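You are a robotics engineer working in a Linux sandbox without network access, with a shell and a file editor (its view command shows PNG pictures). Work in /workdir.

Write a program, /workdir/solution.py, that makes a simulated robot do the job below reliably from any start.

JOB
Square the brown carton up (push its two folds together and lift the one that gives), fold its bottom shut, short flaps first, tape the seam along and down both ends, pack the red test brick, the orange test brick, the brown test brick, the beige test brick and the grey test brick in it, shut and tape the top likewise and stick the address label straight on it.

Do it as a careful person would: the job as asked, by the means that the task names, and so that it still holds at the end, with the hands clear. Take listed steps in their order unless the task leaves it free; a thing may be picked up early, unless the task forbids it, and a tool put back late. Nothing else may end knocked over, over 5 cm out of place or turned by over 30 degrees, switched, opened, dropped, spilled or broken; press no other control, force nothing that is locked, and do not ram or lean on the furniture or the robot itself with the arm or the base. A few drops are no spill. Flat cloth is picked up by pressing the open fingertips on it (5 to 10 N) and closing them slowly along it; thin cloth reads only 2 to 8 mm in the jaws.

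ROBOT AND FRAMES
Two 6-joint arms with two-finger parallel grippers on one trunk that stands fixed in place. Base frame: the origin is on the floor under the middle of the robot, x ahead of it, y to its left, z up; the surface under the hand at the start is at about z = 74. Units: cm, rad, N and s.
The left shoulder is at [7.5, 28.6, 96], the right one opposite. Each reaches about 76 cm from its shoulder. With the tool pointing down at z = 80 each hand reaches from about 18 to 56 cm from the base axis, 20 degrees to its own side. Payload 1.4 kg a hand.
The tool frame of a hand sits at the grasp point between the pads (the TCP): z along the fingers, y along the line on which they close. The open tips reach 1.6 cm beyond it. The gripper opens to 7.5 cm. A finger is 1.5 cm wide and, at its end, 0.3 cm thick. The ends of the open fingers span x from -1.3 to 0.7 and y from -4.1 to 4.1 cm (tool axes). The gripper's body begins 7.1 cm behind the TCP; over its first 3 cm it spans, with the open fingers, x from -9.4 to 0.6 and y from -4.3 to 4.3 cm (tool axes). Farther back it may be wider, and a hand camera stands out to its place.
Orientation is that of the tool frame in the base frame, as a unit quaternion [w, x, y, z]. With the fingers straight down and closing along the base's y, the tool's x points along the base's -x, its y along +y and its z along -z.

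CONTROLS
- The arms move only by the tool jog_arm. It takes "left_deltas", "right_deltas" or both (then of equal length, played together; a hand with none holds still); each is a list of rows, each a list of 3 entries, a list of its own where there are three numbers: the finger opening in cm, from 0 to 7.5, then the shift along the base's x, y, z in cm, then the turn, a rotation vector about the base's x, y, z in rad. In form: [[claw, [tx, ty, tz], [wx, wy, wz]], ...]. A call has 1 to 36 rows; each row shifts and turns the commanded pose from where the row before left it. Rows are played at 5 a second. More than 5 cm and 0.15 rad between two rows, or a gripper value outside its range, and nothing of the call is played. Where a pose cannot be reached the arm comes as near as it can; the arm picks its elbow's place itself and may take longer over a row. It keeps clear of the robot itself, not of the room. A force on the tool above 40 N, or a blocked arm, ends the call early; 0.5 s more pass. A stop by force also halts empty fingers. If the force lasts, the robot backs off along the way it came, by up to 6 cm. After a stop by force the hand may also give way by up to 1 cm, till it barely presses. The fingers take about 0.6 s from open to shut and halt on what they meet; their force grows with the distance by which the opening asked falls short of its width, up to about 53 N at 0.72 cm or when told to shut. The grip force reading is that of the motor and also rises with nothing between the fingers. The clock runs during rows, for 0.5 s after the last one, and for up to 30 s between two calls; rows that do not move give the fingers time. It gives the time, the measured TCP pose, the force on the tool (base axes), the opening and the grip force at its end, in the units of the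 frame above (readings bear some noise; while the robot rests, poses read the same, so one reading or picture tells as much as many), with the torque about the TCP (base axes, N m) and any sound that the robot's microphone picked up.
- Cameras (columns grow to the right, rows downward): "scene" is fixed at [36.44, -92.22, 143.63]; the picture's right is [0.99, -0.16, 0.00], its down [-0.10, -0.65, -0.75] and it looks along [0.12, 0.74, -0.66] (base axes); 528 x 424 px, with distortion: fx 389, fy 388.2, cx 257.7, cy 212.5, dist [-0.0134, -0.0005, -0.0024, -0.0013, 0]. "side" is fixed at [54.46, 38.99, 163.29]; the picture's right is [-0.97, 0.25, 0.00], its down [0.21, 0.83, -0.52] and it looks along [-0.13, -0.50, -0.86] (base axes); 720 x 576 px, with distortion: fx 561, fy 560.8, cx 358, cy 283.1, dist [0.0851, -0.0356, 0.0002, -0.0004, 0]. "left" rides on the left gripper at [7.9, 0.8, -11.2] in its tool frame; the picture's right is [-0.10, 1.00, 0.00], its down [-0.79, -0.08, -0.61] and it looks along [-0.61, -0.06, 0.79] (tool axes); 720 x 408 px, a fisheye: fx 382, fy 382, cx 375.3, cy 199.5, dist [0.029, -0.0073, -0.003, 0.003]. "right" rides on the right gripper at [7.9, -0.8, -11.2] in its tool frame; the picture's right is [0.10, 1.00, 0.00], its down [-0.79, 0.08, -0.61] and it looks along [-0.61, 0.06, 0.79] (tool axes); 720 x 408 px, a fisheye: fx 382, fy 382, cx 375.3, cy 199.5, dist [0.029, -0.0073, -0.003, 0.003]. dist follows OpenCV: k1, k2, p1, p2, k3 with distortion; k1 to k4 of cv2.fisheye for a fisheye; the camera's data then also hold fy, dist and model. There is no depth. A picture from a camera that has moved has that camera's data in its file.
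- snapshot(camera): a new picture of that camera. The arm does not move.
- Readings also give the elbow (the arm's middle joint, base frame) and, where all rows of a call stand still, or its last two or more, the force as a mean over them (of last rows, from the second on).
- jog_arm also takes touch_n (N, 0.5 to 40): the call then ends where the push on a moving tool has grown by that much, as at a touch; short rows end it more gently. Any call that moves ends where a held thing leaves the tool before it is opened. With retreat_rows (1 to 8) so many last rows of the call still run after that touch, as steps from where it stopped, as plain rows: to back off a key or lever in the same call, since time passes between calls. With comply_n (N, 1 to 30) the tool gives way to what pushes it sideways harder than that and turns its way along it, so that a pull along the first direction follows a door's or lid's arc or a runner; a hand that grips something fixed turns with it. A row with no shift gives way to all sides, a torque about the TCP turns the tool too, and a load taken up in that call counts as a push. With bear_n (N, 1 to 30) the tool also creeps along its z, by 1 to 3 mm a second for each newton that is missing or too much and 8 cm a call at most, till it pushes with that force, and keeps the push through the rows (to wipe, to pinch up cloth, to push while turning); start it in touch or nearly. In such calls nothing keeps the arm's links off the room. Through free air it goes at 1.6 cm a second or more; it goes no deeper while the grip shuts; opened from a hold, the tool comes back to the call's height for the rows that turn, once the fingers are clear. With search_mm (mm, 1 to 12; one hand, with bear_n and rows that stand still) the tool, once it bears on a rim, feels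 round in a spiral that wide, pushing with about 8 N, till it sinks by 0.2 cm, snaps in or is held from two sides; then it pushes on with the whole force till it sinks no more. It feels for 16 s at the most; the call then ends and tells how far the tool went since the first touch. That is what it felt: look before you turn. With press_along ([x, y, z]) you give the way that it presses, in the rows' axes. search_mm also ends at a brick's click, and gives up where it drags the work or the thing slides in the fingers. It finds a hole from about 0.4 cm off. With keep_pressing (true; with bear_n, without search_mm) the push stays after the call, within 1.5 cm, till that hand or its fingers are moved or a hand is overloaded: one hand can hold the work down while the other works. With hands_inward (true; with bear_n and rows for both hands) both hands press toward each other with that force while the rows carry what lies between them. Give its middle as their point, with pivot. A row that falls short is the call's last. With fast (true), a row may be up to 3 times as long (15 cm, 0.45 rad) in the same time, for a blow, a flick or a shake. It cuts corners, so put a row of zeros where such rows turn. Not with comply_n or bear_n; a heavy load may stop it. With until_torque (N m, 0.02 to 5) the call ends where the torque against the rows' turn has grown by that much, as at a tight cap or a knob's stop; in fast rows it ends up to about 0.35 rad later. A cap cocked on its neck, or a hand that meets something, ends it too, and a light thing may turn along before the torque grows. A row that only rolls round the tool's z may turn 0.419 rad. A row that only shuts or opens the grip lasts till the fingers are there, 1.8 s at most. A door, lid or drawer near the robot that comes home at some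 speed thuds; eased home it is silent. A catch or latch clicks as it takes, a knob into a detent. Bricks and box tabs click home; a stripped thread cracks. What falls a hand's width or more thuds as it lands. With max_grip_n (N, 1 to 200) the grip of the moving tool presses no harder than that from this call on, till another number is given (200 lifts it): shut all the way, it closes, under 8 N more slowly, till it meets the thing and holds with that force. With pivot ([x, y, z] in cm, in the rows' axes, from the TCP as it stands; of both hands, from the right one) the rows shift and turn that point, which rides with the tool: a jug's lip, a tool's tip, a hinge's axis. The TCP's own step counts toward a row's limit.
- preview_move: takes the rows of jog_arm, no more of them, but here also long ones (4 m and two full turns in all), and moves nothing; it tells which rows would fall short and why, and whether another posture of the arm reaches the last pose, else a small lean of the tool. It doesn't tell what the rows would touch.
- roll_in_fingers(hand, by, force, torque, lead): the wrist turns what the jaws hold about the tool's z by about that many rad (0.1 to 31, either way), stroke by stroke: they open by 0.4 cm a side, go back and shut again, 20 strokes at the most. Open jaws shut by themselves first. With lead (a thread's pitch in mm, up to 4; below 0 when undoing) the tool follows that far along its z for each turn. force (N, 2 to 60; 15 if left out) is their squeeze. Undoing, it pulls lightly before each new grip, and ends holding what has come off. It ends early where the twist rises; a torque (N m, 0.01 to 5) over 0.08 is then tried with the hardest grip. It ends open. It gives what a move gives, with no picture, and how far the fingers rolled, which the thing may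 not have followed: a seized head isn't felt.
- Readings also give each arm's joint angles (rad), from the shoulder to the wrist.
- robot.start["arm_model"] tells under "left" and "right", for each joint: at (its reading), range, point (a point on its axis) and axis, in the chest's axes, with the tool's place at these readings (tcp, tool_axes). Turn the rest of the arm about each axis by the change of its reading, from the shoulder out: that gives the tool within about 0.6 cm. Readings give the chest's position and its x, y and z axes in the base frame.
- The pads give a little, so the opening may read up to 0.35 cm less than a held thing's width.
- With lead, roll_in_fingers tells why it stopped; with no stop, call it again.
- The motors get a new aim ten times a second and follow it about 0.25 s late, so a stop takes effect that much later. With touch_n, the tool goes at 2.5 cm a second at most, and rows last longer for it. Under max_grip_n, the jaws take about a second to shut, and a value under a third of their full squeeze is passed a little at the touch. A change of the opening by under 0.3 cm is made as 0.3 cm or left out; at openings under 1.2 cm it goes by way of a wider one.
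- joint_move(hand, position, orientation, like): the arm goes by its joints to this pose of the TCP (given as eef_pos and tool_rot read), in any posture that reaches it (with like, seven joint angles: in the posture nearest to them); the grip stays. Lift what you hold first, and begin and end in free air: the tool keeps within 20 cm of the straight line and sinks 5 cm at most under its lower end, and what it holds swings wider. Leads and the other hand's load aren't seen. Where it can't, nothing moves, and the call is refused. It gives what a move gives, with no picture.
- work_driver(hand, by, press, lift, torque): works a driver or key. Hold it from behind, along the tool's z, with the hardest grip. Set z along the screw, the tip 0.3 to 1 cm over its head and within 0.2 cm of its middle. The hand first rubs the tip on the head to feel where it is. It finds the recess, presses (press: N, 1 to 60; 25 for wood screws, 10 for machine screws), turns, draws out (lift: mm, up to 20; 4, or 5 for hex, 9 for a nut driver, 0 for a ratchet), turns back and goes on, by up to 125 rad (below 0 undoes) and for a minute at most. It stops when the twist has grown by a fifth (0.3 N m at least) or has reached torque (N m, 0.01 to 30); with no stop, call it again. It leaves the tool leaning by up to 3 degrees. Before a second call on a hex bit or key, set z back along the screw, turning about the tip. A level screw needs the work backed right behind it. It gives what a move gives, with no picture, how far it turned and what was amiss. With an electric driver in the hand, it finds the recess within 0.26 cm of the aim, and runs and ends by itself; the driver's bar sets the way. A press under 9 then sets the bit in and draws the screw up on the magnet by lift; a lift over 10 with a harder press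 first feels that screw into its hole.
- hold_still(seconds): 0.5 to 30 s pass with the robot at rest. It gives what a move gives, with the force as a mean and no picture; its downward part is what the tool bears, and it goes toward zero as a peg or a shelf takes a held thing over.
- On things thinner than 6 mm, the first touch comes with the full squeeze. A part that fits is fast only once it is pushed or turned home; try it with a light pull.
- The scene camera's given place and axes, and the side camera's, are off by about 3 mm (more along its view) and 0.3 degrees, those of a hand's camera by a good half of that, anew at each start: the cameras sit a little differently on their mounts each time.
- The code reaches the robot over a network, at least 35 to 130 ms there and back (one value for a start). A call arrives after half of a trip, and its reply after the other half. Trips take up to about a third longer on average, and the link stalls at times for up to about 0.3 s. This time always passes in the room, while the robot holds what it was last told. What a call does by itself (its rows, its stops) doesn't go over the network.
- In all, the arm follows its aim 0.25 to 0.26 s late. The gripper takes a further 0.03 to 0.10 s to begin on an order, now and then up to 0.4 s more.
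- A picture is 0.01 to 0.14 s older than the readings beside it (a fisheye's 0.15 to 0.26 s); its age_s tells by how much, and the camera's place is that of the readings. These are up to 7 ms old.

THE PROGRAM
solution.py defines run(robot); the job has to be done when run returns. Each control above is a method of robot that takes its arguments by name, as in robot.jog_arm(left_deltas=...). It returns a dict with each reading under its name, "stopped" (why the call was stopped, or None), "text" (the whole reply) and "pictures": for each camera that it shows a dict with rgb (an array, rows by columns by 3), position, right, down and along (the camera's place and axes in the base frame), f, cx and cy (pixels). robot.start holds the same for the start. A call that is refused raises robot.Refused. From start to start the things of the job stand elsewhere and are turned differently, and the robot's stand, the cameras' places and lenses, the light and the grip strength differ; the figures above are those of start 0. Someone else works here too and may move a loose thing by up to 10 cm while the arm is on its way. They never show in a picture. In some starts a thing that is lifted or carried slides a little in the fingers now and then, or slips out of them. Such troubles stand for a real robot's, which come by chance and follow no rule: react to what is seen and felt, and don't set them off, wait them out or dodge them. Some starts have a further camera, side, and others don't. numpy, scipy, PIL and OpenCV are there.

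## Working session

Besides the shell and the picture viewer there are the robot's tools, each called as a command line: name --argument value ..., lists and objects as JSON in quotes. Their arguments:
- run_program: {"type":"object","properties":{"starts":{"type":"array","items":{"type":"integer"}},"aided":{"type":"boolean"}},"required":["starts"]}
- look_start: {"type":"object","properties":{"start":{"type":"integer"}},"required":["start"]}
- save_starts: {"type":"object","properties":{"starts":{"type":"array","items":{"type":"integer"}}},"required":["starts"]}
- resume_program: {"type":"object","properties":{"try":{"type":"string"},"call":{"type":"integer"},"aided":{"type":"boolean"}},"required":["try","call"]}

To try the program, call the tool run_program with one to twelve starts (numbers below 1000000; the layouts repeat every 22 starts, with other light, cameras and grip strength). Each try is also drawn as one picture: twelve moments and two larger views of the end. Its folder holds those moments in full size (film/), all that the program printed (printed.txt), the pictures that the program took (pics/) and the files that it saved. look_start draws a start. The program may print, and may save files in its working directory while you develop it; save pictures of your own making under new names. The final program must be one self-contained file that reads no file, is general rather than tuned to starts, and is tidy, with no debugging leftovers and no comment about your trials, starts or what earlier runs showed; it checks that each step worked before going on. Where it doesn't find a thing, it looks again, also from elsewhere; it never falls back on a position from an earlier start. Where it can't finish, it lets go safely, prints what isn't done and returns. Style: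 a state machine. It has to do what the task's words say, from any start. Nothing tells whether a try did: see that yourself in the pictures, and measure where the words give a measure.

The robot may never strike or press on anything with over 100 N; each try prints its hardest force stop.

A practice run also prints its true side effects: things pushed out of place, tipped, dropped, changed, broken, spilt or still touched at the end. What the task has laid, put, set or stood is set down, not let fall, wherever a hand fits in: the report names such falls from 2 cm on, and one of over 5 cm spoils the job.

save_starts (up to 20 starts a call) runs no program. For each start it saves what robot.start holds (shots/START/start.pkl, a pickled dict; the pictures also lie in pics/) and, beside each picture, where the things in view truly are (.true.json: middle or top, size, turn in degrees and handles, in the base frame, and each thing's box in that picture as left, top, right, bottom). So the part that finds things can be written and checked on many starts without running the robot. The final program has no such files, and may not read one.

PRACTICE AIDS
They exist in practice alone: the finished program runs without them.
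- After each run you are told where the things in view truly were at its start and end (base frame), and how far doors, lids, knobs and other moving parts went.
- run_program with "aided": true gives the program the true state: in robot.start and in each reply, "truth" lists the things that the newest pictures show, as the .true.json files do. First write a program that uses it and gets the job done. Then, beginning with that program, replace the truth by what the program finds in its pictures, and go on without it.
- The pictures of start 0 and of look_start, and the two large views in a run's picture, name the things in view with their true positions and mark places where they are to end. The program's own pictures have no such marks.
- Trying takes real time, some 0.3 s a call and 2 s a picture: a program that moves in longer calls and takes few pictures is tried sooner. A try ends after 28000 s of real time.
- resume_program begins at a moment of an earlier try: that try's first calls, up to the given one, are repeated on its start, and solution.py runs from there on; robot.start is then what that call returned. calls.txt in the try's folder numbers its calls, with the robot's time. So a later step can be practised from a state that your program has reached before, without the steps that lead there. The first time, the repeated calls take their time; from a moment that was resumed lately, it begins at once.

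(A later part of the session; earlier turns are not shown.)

run_program --starts '[181,190,189,197]' --aided true

```text
start 181: the program ran to its end; ended at 546 s after 266 calls; force stops 0; side effects: none; picture: runs/072_start181/film.png
truly, at the start (base frame, cm): test brick middle [41.5, 0.0, 75.6], turned 161.0 degrees; brown carton inside top [47.5, -26.5, 82.8], turned -90.0 degrees; test brick middle [62.4, 11.6, 75.6], turned 161.0 degrees; test brick middle [46.0, -10.4, 75.6], turned 5.0 degrees; test brick middle [50.2, 13.1, 75.6], turned 167.0 degrees; test brick middle [55.0, -6.0, 75.6], turned -97.0 degrees; address label middle [63.5, -2.0, 81.5], turned -90.0 degrees; brown carton left bottom flap middle [43.0, -23.0, 74.9], turned to 0.0 degrees (shut 90.0, open 0.0); brown carton front bottom flap middle [42.6, -26.5, 74.2], turned to 0.0 degrees (shut 90.0, open 0.0); brown carton left wall middle [52.0, -23.0, 74.9], turned to 2.0 degrees (shut 90.0, open 0.0); brown carton back bottom flap middle [42.6, -43.5, 75.2], turned to 0.0 degrees (shut 90.0, open 0.0); brown carton right bottom flap middle [43.0, -47.0, 74.5], turned to -0.0 degrees (shut 90.0, open 0.0); brown carton back wall middle [52.0, -43.5, 75.2], turned to 178.0 degrees (shut 90.0, open 0.0); brown carton left top flap middle [61.0, -23.0, 74.9], turned to 0.0 degrees (shut 90.0, open 0.0); brown carton front top flap middle [61.4, -26.5, 74.2], turned to 0.0 degrees (shut 90.0, open 0.0); brown carton right wall middle [52.0, -47.0, 74.5], turned to 2.0 degrees (shut 90.0, open 0.0)
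truly, at the end (base frame, cm): brown carton middle [38.2, -40.9, 87.6], turned -55.0 degrees; test brick middle [41.5, 0.0, 75.6], turned 161.0 degrees; brown carton inside top [45.3, -35.9, 92.1], turned -55.0 degrees; test brick middle [62.4, 11.6, 75.6], turned 161.0 degrees; test brick middle [46.0, -10.4, 75.6], turned 5.0 degrees; test brick middle [50.2, 13.1, 75.6], turned 167.0 degrees; test brick middle [55.0, -6.0, 75.6], turned -97.0 degrees; address label middle [63.5, -2.0, 81.5], turned -90.0 degrees; brown carton front bottom flap middle [41.0, -38.9, 95.3], turned to 52.5 degrees (shut 90.0, open 0.0); brown carton left bottom flap middle [40.9, -29.8, 92.1], turned to 92.5 degrees (shut 90.0, open 0.0); brown carton left wall middle [38.6, -26.2, 87.6], turned to 87.7 degrees (shut 90.0, open 0.0); brown carton back bottom flap middle [50.0, -33.5, 95.3], turned to 53.0 degrees (shut 90.0, open 0.0); brown carton right bottom flap middle [50.1, -42.6, 92.4], turned to 88.9 degrees (shut 90.0, open 0.0); brown carton left top flap middle [38.6, -26.2, 78.7], turned to -0.0 degrees (shut 90.0, open 0.0); brown carton back wall middle [52.8, -31.5, 87.6], turned to 92.3 degrees (shut 90.0, open 0.0); brown carton right wall middle [52.5, -46.2, 87.6], turned to 87.7 degrees (shut 90.0, open 0.0)
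truly, parts that move: brown carton left bottom flap turns from 90 (shut) to 0 (open) degrees: 0 at the start, 0 to 153.4 on the way, 92.5 at the end; brown carton front bottom flap turns from 90 (shut) to 0 (open) degrees: 0 at the start, -2.4 to 90.3 on the way, 52.5 at the end; brown carton left wall turns from 90 (shut) to 0 (open) degrees: 2 at the start, 2 to 101.3 on the way, 87.7 at the end; brown carton back bottom flap turns from 90 (shut) to 0 (open) degrees: 0 at the start, -18.7 to 90.3 on the way, 53 at the end; brown carton right bottom flap turns from 90 (shut) to 0 (open) degrees: -0 at the start, -0.9 to 141.7 on the way, 88.9 at the end; brown carton back wall turns from 90 (shut) to 0 (open) degrees: 178 at the start, 45 to 178 on the way, 92.3 at the end; brown carton left top flap turns from 90 (shut) to 0 (open) degrees: 0 at the start, 0 to 0 on the way, -0 at the end; brown carton front top flap turns from 90 (shut) to 0 (open) degrees: 0 at the start, -0.6 to 2.2 on the way, 1 at the end

start 190: the program ran to its end; ended at 488 s after 234 calls; force stops 0; side effects: none; picture: runs/072_start190/film.png
truly, at the start (base frame, cm): brown carton middle [48.3, -12.7, 74.2], turned -76.0 degrees; test brick middle [46.6, 38.7, 75.6], turned 72.0 degrees; brown carton inside top [44.0, -13.7, 82.8], turned -76.0 degrees; test brick middle [42.3, 5.3, 75.6], turned -6.0 degrees; test brick middle [68.2, 26.3, 75.6], turned 84.0 degrees; test brick middle [45.5, 22.9, 75.6], turned 82.0 degrees; test brick middle [53.4, 10.3, 75.6], turned -85.0 degrees; address label middle [66.5, 10.8, 81.5], turned -120.0 degrees; brown carton left bottom flap middle [38.7, -11.4, 74.9], turned to 0.0 degrees (shut 90.0, open 0.0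); brown carton front bottom flap middle [39.2, -14.9, 74.2], turned to 0.0 degrees (shut 90.0, open 0.0); brown carton left wall middle [47.5, -9.3, 74.9], turned to 2.0 degrees (shut 90.0, open 0.0); brown carton back bottom flap middle [43.1, -31.4, 75.2], turned to 0.0 degrees (shut 90.0, open 0.0); brown carton left top flap middle [56.2, -7.2, 74.9], turned to 0.0 degrees (shut 90.0, open 0.0); brown carton front top flap middle [57.4, -10.5, 74.2], turned to 0.0 degrees (shut 90.0, open 0.0); brown carton back wall middle [52.3, -29.2, 75.2], turned to 178.0 degrees (shut 90.0, open 0.0); brown carton right bottom flap middle [44.3, -34.7, 74.5], turned to -0.0 degrees (shut 90.0, open 0.0)
truly, at the end (base frame, cm): brown carton middle [56.7, -23.2, 77.6], turned -97.0 degrees; test brick middle [46.6, 38.7, 75.6], turned 72.0 degrees; brown carton inside top [47.6, -22.2, 81.0], turned -97.0 degrees; test brick middle [42.3, 5.3, 75.6], turned -6.0 degrees; test brick middle [68.2, 26.3, 75.6], turned 84.0 degrees; test brick middle [45.5, 22.9, 75.6], turned 82.0 degrees; test brick middle [53.4, 10.3, 75.6], turned -85.0 degrees; address label middle [66.5, 10.8, 81.5], turned -120.0 degrees; brown carton left wall middle [52.3, -10.6, 84.0], turned to 88.6 degrees (shut 90.0, open 0.0); brown carton left top flap middle [58.9, -11.5, 90.1], turned to 1.3 degrees (shut 90.0, open 0.0); brown carton back wall middle [45.0, -22.2, 90.4], turned to 91.4 degrees (shut 90.0, open 0.0); brown carton right wall middle [49.5, -34.8, 84.0], turned to 88.6 degrees (shut 90.0, open 0.0); brown carton back top flap middle [52.0, -23.0, 96.7], turned to 0.7 degrees (shut 90.0, open 0.0); brown carton left bottom flap middle [48.4, -14.5, 80.7], turned to 89.3 degrees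 (shut 90.0, open 0.0); red tape gun middle [37.7, -68.5, 76.9], turned 22.0 degrees; brown carton back bottom flap middle [39.0, -21.5, 83.4], turned to 14.8 degrees (shut 90.0, open 0.0)
truly, parts that move: brown carton left bottom flap turns from 90 (shut) to 0 (open) degrees: 0 at the start, 0 to 153 on the way, 89.3 at the end; brown carton front bottom flap turns from 90 (shut) to 0 (open) degrees: 0 at the start, -2.9 to 90.5 on the way, 42 at the end; brown carton left wall turns from 90 (shut) to 0 (open) degrees: 2 at the start, 2 to 102.5 on the way, 88.6 at the end; brown carton back bottom flap turns from 90 (shut) to 0 (open) degrees: 0 at the start, -28 to 30 on the way, 14.8 at the end; brown carton left top flap turns from 90 (shut) to 0 (open) degrees: 0 at the start, 0 to 2.4 on the way, 1.3 at the end; brown carton front top flap turns from 90 (shut) to 0 (open) degrees: 0 at the start, -0.3 to 6.7 on the way, 6.7 at the end; brown carton back wall turns from 90 (shut) to 0 (open) degrees: 178 at the start, 45 to 178 on the way, 91.4 at the end; brown carton right bottom flap turns from 90 (shut) to 0 (open) degrees: -0 at the start, -1.6 to 138.2 on the way, 85.2 at the end

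start 189: the program ran to its end; ended at 658 s after 314 calls; force stops 0; side effects: carton back bottom is still touched; carton gun is still touched; carton gun does not stay where it was left; picture: runs/072_start189/film.png
truly, at the start (base frame, cm): brown carton middle [51.4, -15.5, 74.2], turned -92.0 degrees; test brick middle [42.6, 3.3, 75.6], turned -75.0 degrees; brown carton inside top [47.0, -15.3, 82.8], turned -92.0 degrees; test brick middle [45.7, 13.2, 75.6], turned -11.0 degrees; test brick middle [55.3, 1.1, 75.6], turned -2.0 degrees; test brick middle [51.2, 32.2, 75.6], turned 78.0 degrees; test brick middle [67.0, 24.5, 75.6], turned 167.0 degrees; address label middle [68.4, 4.5, 81.5], turned -100.0 degrees; brown carton left bottom flap middle [42.6, -11.6, 74.9], turned to 0.0 degrees (shut 90.0, open 0.0); brown carton front bottom flap middle [42.0, -15.1, 74.2], turned to 0.0 degrees (shut 90.0, open 0.0); brown carton left wall middle [51.5, -12.0, 74.9], turned to 2.0 degrees (shut 90.0, open 0.0); brown carton back bottom flap middle [41.4, -32.1, 75.2], turned to 0.0 degrees (shut 90.0, open 0.0); brown carton right bottom flap middle [41.7, -35.6, 74.5], turned to -0.0 degrees (shut 90.0, open 0.0); brown carton back wall middle [50.8, -32.5, 75.2], turned to 178.0 degrees (shut 90.0, open 0.0); brown carton left top flap middle [60.5, -12.3, 74.9], turned to 0.0 degrees (shut 90.0, open 0.0); brown carton right wall middle [50.6, -36.0, 74.5], turned to 2.0 degrees (shut 90.0, open 0.0)
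truly, at the end (base frame, cm): brown carton middle [57.5, -39.6, 87.6], turned -4.0 degrees; test brick middle [42.6, 3.3, 75.6], turned -75.0 degrees; brown carton inside top [58.0, -31.0, 92.1], turned -4.0 degrees; test brick middle [45.7, 13.2, 75.6], turned -11.0 degrees; test brick middle [55.3, 1.1, 75.6], turned -2.0 degrees; test brick middle [51.2, 32.2, 75.6], turned 78.0 degrees; test brick middle [67.0, 24.5, 75.6], turned 167.0 degrees; address label middle [68.4, 4.5, 81.5], turned -100.0 degrees; brown carton left bottom flap middle [50.5, -30.6, 92.2], turned to 91.2 degrees (shut 90.0, open 0.0); brown carton left wall middle [46.2, -30.1, 87.6], turned to 88.0 degrees (shut 90.0, open 0.0); red tape gun middle [81.0, -34.8, 115.1], turned -8.0 degrees; brown carton front bottom flap middle [57.8, -35.3, 92.7], turned to 90.1 degrees (shut 90.0, open 0.0); brown carton back bottom flap middle [58.9, -26.6, 92.7], turned to 90.3 degrees (shut 90.0, open 0.0); brown carton back wall middle [59.2, -22.3, 87.6], turned to 92.0 degrees (shut 90.0, open 0.0); brown carton left top flap middle [46.1, -30.2, 78.6], turned to -0.8 degrees (shut 90.0, open 0.0); brown carton right bottom flap middle [66.2, -31.4, 92.3], turned to 90.0 degrees (shut 90.0, open 0.0)
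truly, parts that move: brown carton left bottom flap turns from 90 (shut) to 0 (open) degrees: 0 at the start, 0 to 152 on the way, 91.2 at the end; brown carton front bottom flap turns from 90 (shut) to 0 (open) degrees: 0 at the start, -4.8 to 90.4 on the way, 90.1 at the end; brown carton left wall turns from 90 (shut) to 0 (open) degrees: 2 at the start, 2 to 101.3 on the way, 88 at the end; brown carton back bottom flap turns from 90 (shut) to 0 (open) degrees: 0 at the start, -7.8 to 90.3 on the way, 90.3 at the end; brown carton right bottom flap turns from 90 (shut) to 0 (open) degrees: -0 at the start, -1.9 to 148.4 on the way, 90 at the end; brown carton back wall turns from 90 (shut) to 0 (open) degrees: 178 at the start, 45 to 178 on the way, 92 at the end; brown carton left top flap turns from 90 (shut) to 0 (open) degrees: 0 at the start, -0.8 to 4.3 on the way, -0.8 at the end; brown carton right wall turns from 90 (shut) to 0 (open) degrees: 2 at the start, 2 to 135 on the way, 87.7 at the end

start 197: the program ran to its end; ended at 485 s after 210 calls; force stops 0; side effects: carton gun is still touched; picture: runs/072_start197/film.png
truly, at the start (base frame, cm): brown carton middle [44.0, -8.7, 74.2], turned -74.0 degrees; test brick middle [37.5, 13.2, 75.6], turned 7.0 degrees; brown carton inside top [39.7, -10.0, 82.8], turned -74.0 degrees; test brick middle [34.8, 23.5, 75.6], turned -75.0 degrees; test brick middle [47.0, 14.0, 75.6], turned -88.0 degrees; test brick middle [34.4, 34.5, 75.6], turned 139.0 degrees; test brick middle [49.8, 39.7, 75.6], turned -85.0 degrees; address label middle [56.0, 26.0, 81.5], turned -110.0 degrees; brown carton left bottom flap middle [34.4, -7.8, 74.9], turned to 0.0 degrees (shut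 90.0, open 0.0); brown carton front bottom flap middle [35.0, -11.3, 74.2], turned to 0.0 degrees (shut 90.0, open 0.0); brown carton left wall middle [43.0, -5.3, 74.9], turned to 2.0 degrees (shut 90.0, open 0.0); brown carton left top flap middle [51.7, -2.8, 74.9], turned to 0.0 degrees (shut 90.0, open 0.0); brown carton front top flap middle [53.0, -6.1, 74.2], turned to 0.0 degrees (shut 90.0, open 0.0); label feeder middle [58.5, 25.1, 77.7], turned -110.0 degrees; brown carton back bottom flap middle [39.7, -27.6, 75.2], turned to 0.0 degrees (shut 90.0, open 0.0); brown carton back wall middle [48.7, -25.0, 75.2], turned to 178.0 degrees (shut 90.0, open 0.0)
truly, at the end (base frame, cm): brown carton middle [37.5, -32.5, 87.6], turned -69.0 degrees; test brick middle [37.5, 13.2, 75.6], turned 7.0 degrees; brown carton inside top [45.6, -29.3, 92.1], turned -69.0 degrees; test brick middle [34.8, 23.5, 75.6], turned -75.0 degrees; test brick middle [47.0, 14.0, 75.6], turned -88.0 degrees; test brick middle [34.4, 34.5, 75.6], turned 139.0 degrees; test brick middle [49.8, 39.7, 75.6], turned -85.0 degrees; address label middle [56.0, 26.0, 81.5], turned -110.0 degrees; red tape gun middle [34.3, -10.6, 115.6], turned -62.0 degrees; brown carton left bottom flap middle [42.8, -22.2, 92.0], turned to 94.8 degrees (shut 90.0, open 0.0); brown carton left wall middle [41.3, -18.1, 87.6], turned to 88.9 degrees (shut 90.0, open 0.0); brown carton back bottom flap middle [49.8, -28.1, 92.7], turned to 90.3 degrees (shut 90.0, open 0.0); brown carton front bottom flap middle [41.5, -30.9, 92.7], turned to 90.4 degrees (shut 90.0, open 0.0); brown carton back wall middle [53.8, -26.5, 87.6], turned to 91.1 degrees (shut 90.0, open 0.0); brown carton left top flap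 middle [41.3, -18.1, 78.7], turned to 0.0 degrees (shut 90.0, open 0.0); brown carton right bottom flap middle [48.6, -36.8, 92.2], turned to 91.7 degrees (shut 90.0, open 0.0)
truly, parts that move: brown carton left bottom flap turns from 90 (shut) to 0 (open) degrees: 0 at the start, 0 to 156.9 on the way, 94.8 at the end; brown carton front bottom flap turns from 90 (shut) to 0 (open) degrees: 0 at the start, -2.5 to 90.5 on the way, 90.4 at the end; brown carton left wall turns from 90 (shut) to 0 (open) degrees: 2 at the start, 2 to 102.1 on the way, 88.9 at the end; brown carton left top flap turns from 90 (shut) to 0 (open) degrees: 0 at the start, 0 to 0 on the way, 0 at the end; brown carton front top flap turns from 90 (shut) to 0 (open) degrees: 0 at the start, -0.2 to 2.4 on the way, 2.4 at the end; brown carton back bottom flap turns from 90 (shut) to 0 (open) degrees: 0 at the start, -12.4 to 90.4 on the way, 90.3 at the end; brown carton back wall turns from 90 (shut) to 0 (open) degrees: 178 at the start, 45 to 178 on the way, 91.1 at the end; brown carton right bottom flap turns from 90 (shut) to 0 (open) degrees: -0 at the start, -1 to 148.7 on the way, 91.7 at the end
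```

```bash
cd /workdir; dev/ol 072_start181 230 | grep -v "^   cal"
```

```text
== survey t0 from #0 real 0
== clear_gun t25 from #20 real 66
   look [(24, 'right')] gun_shape True 57/69 [ 55.3 -67.4   9.5] moved [-0.5 -0.3 -0.1]
   look [(33, 'right')] gun_shape True 48/69 [ 47.6 -78.4 -10.6] moved [-0.4 -0.4 -0.6]
== slide_carton t64 from #33 real 101
   look [(36, 'right')] flat_shape True 75/76 [ 51.3 -26.7  -0.1] moved [-0.  -0.4  0.3]
   TRUE #36 route 1.5 to [ 40.   -36.    -0.41] carton [52.0, -26.5, 74.2] yaw -90.0 tilt 0
   look [(40, 'right'), (41, 'scene')] flat_shape True 187/191 [ 43.8 -36.3  -4.9] moved [ 3.8 -0.3 -4.5]
slide_carton: the carton did not slide to its place
== slide_carton t82 from #41 real 123
   look [(44, 'right')] flat_shape True 72/74 [ 43.7 -36.5  -4.2] moved [-0.2 -0.2  0.7]
   TRUE #44 route 1.5 to [ 38.  -36.   -4.9] carton [44.6, -36.4, 74.2] yaw -95.0 tilt 0
   look [(48, 'right'), (49, 'scene')] flat_shape True 189/192 [ 38.4 -36.3  -1.6] moved [ 0.4 -0.3  3.3]
== open_carton t95 from #49 real 143
   look [(54, 'left'), (55, 'right')] tube_shape True 151/156 [ 38.3 -36.3  -1.8   2.5] moved [-0.1  0.  -0.3]
   TRUE #60 th 2 carton [39.3, -35.6, 74.2] yaw -91.0 tilt 0
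   TRUE #61 th 10 carton [39.4, -35.2, 74.7] yaw -92.0 tilt 3
   TRUE #62 th 42 lw 37
   TRUE #62 closer 3.7 lw 37
   TRUE #63 th 77 lw 74
   TRUE #64 th 35 lw 29
== square t133 from #65 real 181
   look [(70, 'left'), (71, 'right')] tube_shape True 115/192 [ 38.5 -37.   -2.5  27.2] moved [ 0.2 -0.8 -0.6]
   TRUE #75 th 90 lw 10
   TRUE #78 over lw 10
   look [(80, 'left'), (81, 'scene')] tube_shape True 260/266 [ 38.9 -36.7  -1.8  10.2] moved [0.4 0.3 0.6]
   TRUE #81 rest [ 38.88 -36.73  -1.83  10.19] lw 10
square: the carton does not stay square
== square t170 from #81 real 218
   look [(85, 'left'), (86, 'right')] tube_shape True 160/163 [ 38.6 -36.9  -1.9  10.1] moved [-0.3 -0.1 -0.1]
   TRUE #91 th 90 lw 92
   TRUE #94 over carton [41.5, -33.2, 74.2] yaw -92.0 tilt 0
   look [(96, 'left'), (97, 'scene')] tube_shape True 257/275 [ 41.  -33.   -2.6  80.5] moved [ 2.4  3.8 -0.7]
   TRUE #97 rest [ 41.   -33.01  -2.58  80.5 ] lw 81
== stand_up t210 from #97 real 263
   TRUE #97 way 1 0 -2 29 8 lw 81
   look [(99, 'left'), (100, 'scene')] tube_shape True 286/299 [ 41.  -33.   -2.6  80.6] moved [ 0. -0. -0.]
   TRUE #102 pinched 0.29 kbf -19; lw 77; carton [40.3, -32.1, 75.2] yaw -93.0 tilt 7
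   TRUE #104 stood kbf 16; lw 81; carton [39.2, -33.0, 87.6] yaw -63.0 tilt 88
   look [(111, 'scene'), (112, 'left'), (113, 'right')] (False,) True 441/478 [ 45.7 -30.3  24.3  81.7   2.    2.6   0.5  -1.3] moved [ 1.2  1.7 -3.7]
   TRUE #113 inspected lw 81; carton [37.9, -33.4, 87.6] yaw -65.0 tilt 90
== stage_gun t243 from #113 real 307
   look [(116, 'right')] gun_shape True 51/68 [ 47.5 -78.4 -10.5] moved [-0.1  0.   0.1]
   look [(125, 'right')] gun_shape True 55/69 [ 43.  -60.5  30.1] moved [-0.  -0.5  0.1]
== crease_flaps t266 from #125 real 334
   look [(129, 'scene'), (130, 'left'), (131, 'right')] (False,) True 423/448 [ 45.7 -30.3  24.3  81.7   1.2   2.1   0.2  -1.3] moved [ 0.   0.  -0.1]
   TRUE #133 pinched 0.26 carton [37.8, -33.3, 87.7] yaw -65.0 tilt 90
   TRUE #135 rolled kbf -3; rbf 46; carton [36.3, -36.9, 87.6] yaw -56.0 tilt 90
   TRUE #137 creased kbf -3; lbf 45; lw 85; rbf 47; carton [36.3, -37.1, 87.7] yaw -56.0 tilt 90
== short_flaps t298 from #140 real 377
   look [(143, 'scene'), (144, 'right'), (145, 'left')] (False,) True 274/328 [ 43.3 -32.6  33.1  84.9  -5.3  25.1  -1.   25.3] moved [-1.2 -0.6  5.1]
   TRUE #146 both lbf 84; lw 88; rbf 84; carton [37.1, -39.0, 87.6] yaw -54.0 tilt 90
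   TRUE #148 right over lbf 85; lw 88; rbf 142; carton [37.1, -39.0, 87.6] yaw -54.0 tilt 90
   TRUE #153 left over lbf 153; lw 88; carton [35.5, -37.7, 88.3] yaw -57.0 tilt 89
   look [(159, 'scene'), (160, 'left'), (161, 'right')] (False,) True 371/397 [ 42.9 -32.6  34.   88.1  -1.8  79.8  -1.6  76.5] moved [-0.4 -0.   0.9]
   TRUE #161 inspected lbf 93; lw 88; rbf 85; carton [36.2, -37.6, 87.6] yaw -55.0 tilt 90
== long_flaps t361 from #161 real 452
   look [(165, 'scene'), (166, 'right'), (167, 'left')] (False,) True 310/350 [ 42.8 -32.6  34.2  87.8  -2.   77.5  -1.5  77.9] moved [-0.1  0.   0.2]
   TRUE #169 pinched 0.26 lbf 93; lw 88; rbf 85; carton [36.3, -37.4, 87.8] yaw -55.0 tilt 90
   TRUE #172 follow [ 42.4 -32.8  33.8] tip [-1.7 -3.1  4.7] fbf 53; lbf 93; lw 88; rbf 86; carton [36.2, -37.6, 87.6] yaw -55.0 tilt 90
   TRUE #173 follow [ 42.8 -32.6  34.2] tip [-2.6 -3.3  0.2] lbf 93; lw 88; carton [36.0, -37.8, 87.6] yaw -55.0 tilt 90
   TRUE #174 far 72 kbf 78; lbf 93; lw 88; carton [35.9, -37.9, 87.6] yaw -55.0 tilt 90
   TRUE #176 opened kbf 51; lbf 93; lw 88; carton [35.8, -38.0, 87.6] yaw -55.0 tilt 90
   TRUE #183 pressed lbf 93; lw 88; carton [35.8, -38.0, 87.6] yaw -55.0 tilt 90
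   look [(186, 'scene'), (187, 'left'), (188, 'right')] (False,) True 272/326 [ 42.3 -33.1  34.   88.3  90.1  90.   90.3  82.7] moved [-0.5 -0.4 -0.3]
== tape t408 from #188 real 524
   look [(190, 'right')] gun_shape True 56/62 [ 43.  -60.4  30.2] moved [-0.   0.2  0.1]
   TRUE #200 gun fit [ 0.4  -0.56 -0.4   0.02 -1.08  0.7 ] 82/134 lbf 93; lw 88; carton [35.8, -38.0, 87.6] yaw -55.0 tilt 90; pe gun [56.9, -54.1, 107.8] yaw 87.0 tilt 93
   look [(198, 'scene'), (199, 'left'), (200, 'right')] (False,) True 183/201 [ 42.3 -32.9  33.9  88.7  90.2  88.4  91.9  82.7] moved [ 0.   0.2 -0.1]
   #201 roll [-15.6  -5.8 107. ] -> [ -0.  -15.7  -6.1] rips 0 true [  0.1 -15.9  -5.8] h 106 axis [0.03 0.  ] F [-1. -3. -2.] box [ 0.4 -0.4] 1 left [0.5 8.8 1.3]
   #202 roll [-13.6  -5.8 107. ] -> [ -0.4 -13.7  -6.1] rips 0 true [ -0.2 -14.3  -5.8] h 106 axis [0.02 0.01] F [-0.  0. -6.] box [ 0.5 -0.3] 1 left [0.4 7.3 1.4]
#203 t441 jog r p[ 54.3 -49.3 105. ] F[ 4. -7. -3.] w2.18 heard: rip
   #203 roll [-13.6  -5.8 107. ] -> [-0.4 -8.  -4.8] rips 1 true [ -0.7 -14.3  -4.5] h 116 axis [0.04 0.01] F [-1. -8. -3.] box [0.5 5.1] 3 left [0.3 1.8 1.2]
tape: the carton slid away under the roller
== seek_carton t441 from #203 real 579
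   TRUE #205 travel right 1.4 via 1 kbf 53; fbf 53; lbf 93; lw 88; carton [30.9, -30.8, 87.6] yaw -52.0 tilt 90; pe gun [52.7, -46.8, 99.0] yaw 127.0 tilt 89
#206 t448 jog r p[ 53.6 -47.1 115.8] F[-5.  2. -5.] w2.18 right hand out of reach, approached as far as the arm can: row 5 (row 5: the arm can't take that pose from this posture; short by 2.2 cm and 0.017 rad) // heard: snap
seek_carton: the right arm did not get through
== seek_carton t448 from #206 real 589
   look [(214, 'right')] gun_shape True 57/61 [ 42.8 -60.6  31.6] moved [-0.2 -0.2  1.4]
   look [(218, 'scene'), (219, 'left'), (220, 'right')] (False,) True 296/358 [ 37.6 -25.3  37.   88.4  53.1  90.2  65.1  86. ] moved [-1.7  3.   3.1]
== long_flaps t476 from #220 real 626
   look [(224, 'scene'), (225, 'right'), (226, 'left')] (False,) True 342/392 [ 37.5 -25.3  36.9  88.3  52.6  91.3  51.2  86.2] moved [-0.  -0.  -0.1]
   TRUE #228 pinched 0.00 kbf 53; fbf 52; lbf 92; lw 88; carton [33.4, -34.1, 87.6] yaw -53.0 tilt 90
long_flaps: the far flap is not in the fingers
== seek_carton t493 from #230 real 645
   look [(236, 'scene'), (237, 'left'), (238, 'right')] (False,) True 350/385 [ 40.  -28.8  36.   88.2  90.7  93.6  52.2  81.3] moved [ 2.4 -3.5 -0.9]
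== long_flaps t502 from #238 real 658
   look [(241, 'scene'), (242, 'right'), (243, 'left')] (False,) True 327/366 [ 39.9 -28.8  36.   88.1  93.   97.9  51.3  86.2] moved [-0.1  0.1  0. ]
   TRUE #245 pinched 0.00 kbf 53; fbf 52; lbf 92; lw 88; carton [35.9, -37.5, 87.6] yaw -54.0 tilt 90
long_flaps: the far flap is not in the fingers
== seek_carton t518 from #247 real 675
   look [(253, 'scene'), (254, 'left'), (255, 'right')] (False,) True 315/361 [ 42.6 -32.4  34.8  88.5  90.2  97.1  50.9  84.5] moved [ 2.6 -3.6 -1.2]
== long_flaps t527 from #255 real 689
   look [(260, 'scene'), (261, 'right'), (262, 'left')] (False,) True 332/381 [ 42.5 -32.3  35.5  88.2  89.2  97.1  52.   85.5] moved [-0.1  0.1  0.7]
   TRUE #264 pinched 0.00 kbf 53; fbf 52; lbf 92; lw 88; carton [38.2, -40.9, 87.6] yaw -55.0 tilt 90
long_flaps: the far flap is not in the fingers
== END seek_carton #266
Gave up at seek_carton. Not done: shutting and taping the bottom, packing the red brick, packing the orange brick, packing the brown brick, packing the beige brick, packing the grey brick, shutting and taping the top, sticking the
```

```bash
cd /workdir && dev/ol 072_start190 230 | grep -v "^   cal"
```

```text
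== survey t0 from #0 real 0
== clear_gun t26 from #20 real 72
   look [(24, 'right')] gun_shape True 62/69 [ 56.6 -48.7  28.7] moved [-0.1 -0.1 -0.1]
   look [(32, 'right')] gun_shape True 56/70 [ 40.8 -66.2  19.6] moved [-0.2 -0.2 -0.4]
== slide_carton t66 from #32 real 106
   look [(35, 'right')] flat_shape True 77/78 [ 48.8 -12.7  13.4] moved [ 0.1 -0.3  0.2]
   TRUE #35 route 1.5 to [ 48.  -20.   13.2] carton [48.3, -12.7, 74.2] yaw -76.0 tilt 0
   look [(39, 'right'), (40, 'scene')] flat_shape True 212/213 [ 48.3 -19.4  14.7] moved [0.3 0.6 1.5]
== open_carton t84 from #40 real 127
   look [(45, 'left'), (46, 'right')] tube_shape True 161/163 [ 48.4 -19.5  15.    2.2] moved [ 0.1 -0.1  0.3]
   TRUE #51 th 2 carton [47.8, -17.9, 74.2] yaw -76.0 tilt 0
   TRUE #52 th 10 carton [47.7, -17.9, 74.7] yaw -76.0 tilt 3
   TRUE #53 th 42 lw 39
   TRUE #53 closer 3.6 lw 39
   TRUE #54 th 77 lw 78
   TRUE #55 th 35 lw 30
== square t122 from #56 real 168
   look [(61, 'left'), (62, 'right')] tube_shape True 160/170 [ 48.4 -18.7  14.2  19.3] moved [ 0.   0.7 -0.8]
   TRUE #67 th 90 lw 96
   TRUE #70 over carton [48.2, -14.9, 74.2] yaw -77.0 tilt 0
   look [(72, 'left'), (73, 'scene')] tube_shape True 233/249 [ 48.9 -14.6  13.1  81.4] moved [ 0.5  4.1 -1.1]
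   TRUE #73 rest [ 48.91 -14.59  13.09  81.43] lw 82
== stand_up t158 from #73 real 206
   TRUE #73 way -1 -12 2 22 12 lw 82
   look [(76, 'left'), (77, 'scene')] tube_shape True 254/271 [ 48.9 -14.6  13.2  81.4] moved [-0.  -0.1  0.1]
   TRUE #79 pinched 0.28 kbf -12; lw 81; carton [46.8, -14.7, 75.3] yaw -77.0 tilt 7
   TRUE #81 stood kbf 16; lw 80; carton [37.6, -27.5, 87.6] yaw -62.0 tilt 90
   look [(88, 'scene'), (89, 'left'), (90, 'right')] (False,) True 319/343 [ 45.  -25.   25.8  79.9   2.9   2.9   2.   -1.7] moved [ 0.5  1.  -2.2]
   TRUE #90 inspected kbf 3; lw 79; carton [36.2, -28.2, 87.6] yaw -62.0 tilt 90
== stage_gun t194 from #90 real 248
== crease_flaps t194 from #90 real 248
   look [(94, 'scene'), (95, 'left'), (96, 'right')] (False,) True 315/346 [ 45.1 -25.   26.2  80.2   2.9   3.5   1.8  -1.1] moved [0.1 0.  0.4]
   TRUE #98 pinched 0.28 kbf 3; carton [36.3, -28.2, 87.6] yaw -62.0 tilt 90
   TRUE #100 rolled carton [34.3, -27.3, 88.0] yaw -43.0 tilt 90
   TRUE #102 creased kbf -4; fbf -3; lbf 40; lw 83; rbf 46; carton [36.3, -30.1, 88.7] yaw -63.0 tilt 93
== short_flaps t227 from #105 real 288
   look [(109, 'scene'), (110, 'right'), (111, 'left')] (False,) True 264/309 [ 43.  -28.3  25.3  87.   -4.9  21.2  -1.2  25.6] moved [-1.5 -2.3 -2.7]
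   look [(116, 'scene'), (117, 'right'), (118, 'left')] (False,) True 259/295 [ 42.9 -28.4  25.1  87.   -5.2  21.2  -1.   25.3] moved [-0.1 -0.1 -0.2]
   TRUE #119 both lbf 81; lw 88; rbf 79; carton [35.2, -32.8, 87.6] yaw -64.0 tilt 90
   TRUE #121 right over lbf 81; lw 88; rbf 138; carton [35.3, -32.9, 87.6] yaw -64.0 tilt 90
   TRUE #126 left over lbf 152; lw 88; rbf 83; carton [33.6, -31.7, 88.1] yaw -69.0 tilt 89
   look [(132, 'scene'), (133, 'left'), (134, 'right')] (False,) True 290/355 [ 43.  -28.4  22.2  87.1   4.8  85.8  -1.7  88. ] moved [ 0.1 -0.  -3. ]
   TRUE #134 inspected lbf 92; lw 88; rbf 83; carton [33.9, -31.4, 87.6] yaw -71.0 tilt 90
== long_flaps t297 from #134 real 371
   look [(138, 'scene'), (139, 'right'), (140, 'left')] (False,) True 275/291 [ 42.6 -28.5  18.6  88.4  -1.8  83.   -2.1  83.2] moved [-0.3 -0.  -3.5]
   TRUE #142 pinched 0.28 kbf 4; lbf 92; lw 88; rbf 83; carton [33.9, -31.4, 87.6] yaw -71.0 tilt 90
long_flaps: the carton had to be drawn back to the work place
== seek_carton t314 from #145 real 393
   look [(149, 'scene'), (150, 'left'), (151, 'right')] (False,) True 318/334 [ 43.8 -26.5  26.6  89.2   0.7  77.8  -1.8  75.4] moved [-0.7 -0.5 -1.4]
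== long_flaps t320 from #151 real 403
   look [(154, 'scene'), (155, 'right'), (156, 'left')] (False,) True 273/302 [ 43.9 -26.3  26.7  88.8   1.8  76.9  -1.7  73.9] moved [0.1 0.2 0.1]
   TRUE #158 pinched 0.28 lbf 92; lw 88; rbf 83; carton [35.7, -30.3, 87.6] yaw -63.0 tilt 90
   TRUE #161 bridged kbf -3; lbf 92; lw 90; rbf 92; carton [32.3, -31.8, 87.4] yaw -67.0 tilt 89
#163 t346 jog l p[ 41.6 -16.8  98. ] F[-1. 10. 13.] w1.48 the right forearm leant on something, up to 16 N
   TRUE #163 started w1.48 kbf 30; lbf 93; lw 91; rbf 96; carton [33.3, -32.4, 87.5] yaw -63.0 tilt 90
   TRUE #167 follow [ 42.8 -26.9  24.8] tip [-0.5 -2.8  4.3] kbf 6; fbf 51; lbf 92; lw 92; carton [43.6, -32.4, 84.7] yaw -65.0 tilt 46
   TRUE #168 follow [ 43.4 -26.5  25.8] tip [-2.3 -2.9  2.4] kbf 7; fbf 52; ftf 7; lbf 92; lw 92; carton [43.7, -32.2, 84.7] yaw -65.0 tilt 46
   TRUE #169 far 72 fbf 40; lw 92; carton [51.4, -24.7, 75.7] yaw -65.0 tilt 10
   TRUE #171 opened kbf -9; fbf 41; lw 88; rbf 84
   TRUE #178 pressed kbf 29; fbf 40; lw 92; carton [51.9, -22.7, 74.2] yaw -69.0 tilt 1
   look [(181, 'scene'), (182, 'left'), (183, 'right')] (False,) True 212/269 [ 56.4 -20.4  19.5  90.1  90.9  94.8  89.3  90. ] moved [12.9  6.1 -6.3]
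== tape t390 from #183 real 509
   look [(187, 'right')] gun_shape True 56/62 [ 40.8 -66.   20. ] moved [0.  0.2 0.4]
   TRUE #197 gun fit [-0.1  -0.11 -0.54 -1.14 -0.16  0.51] 50/64 kbf 15; fbf 41; lw 89; rbf 85; carton [56.0, -22.9, 77.5] yaw -93.0 tilt 41; pe gun [64.7, -44.3, 106.9] yaw 118.0 tilt 89
   look [(195, 'scene'), (196, 'left'), (197, 'right')] (False,) False 64/175 [ 56.4 -20.4  19.5  90.1  90.9  94.8  89.3  90. ] moved [0. 0. 0.]
tape: the carton was not where it had been
== seek_carton t419 from #197 real 553
   look [(204, 'right')] gun_shape True 56/62 [ 40.8 -66.1  21.3] moved [-0.1 -0.1  1.3]
   look [(208, 'scene'), (209, 'left'), (210, 'right')] (False,) False 100/390 [ 56.4 -20.4  19.5  85.   90.9  94.8  89.3  90. ] moved [0. 0. 0.]
seek_carton: the carton was not found
== seek_carton t450 from #210 real 598
   look [(214, 'scene'), (215, 'left'), (216, 'right')] (False,) False 141/465 [ 56.4 -20.4  19.5  85.   90.9  94.8  89.3  90. ] moved [0. 0. 0.]
seek_carton: the carton was not found
== seek_carton t458 from #216 real 612
   look [(220, 'scene'), (221, 'left'), (222, 'right')] (False,) False 81/386 [ 56.4 -20.4  19.5  85.   90.9  94.8  89.3  90. ] moved [0. 0. 0.]
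seek_carton: the carton was not found
== seek_carton t467 from #222 real 628
   look [(226, 'scene'), (227, 'left'), (228, 'right')] (False,) False 110/440 [ 56.4 -20.4  19.5  85.   90.9  94.8  89.3  90. ] moved [0. 0. 0.]
seek_carton: the carton was not found
== seek_carton t476 from #228 real 642
   look [(232, 'scene'), (233, 'left'), (234, 'right')] (False,) False 97/383 [ 56.4 -20.4  19.5  85.   90.9  94.8  89.3  90. ] moved [0. 0. 0.]
seek_carton: the carton was not found
== END seek_carton #234
Gave up at seek_carton. Not done: shutting and taping the bottom, packing the red brick, packing the orange brick, packing the brown brick, packing the beige brick, packing the grey brick, shutting and taping the top, sticking the
```

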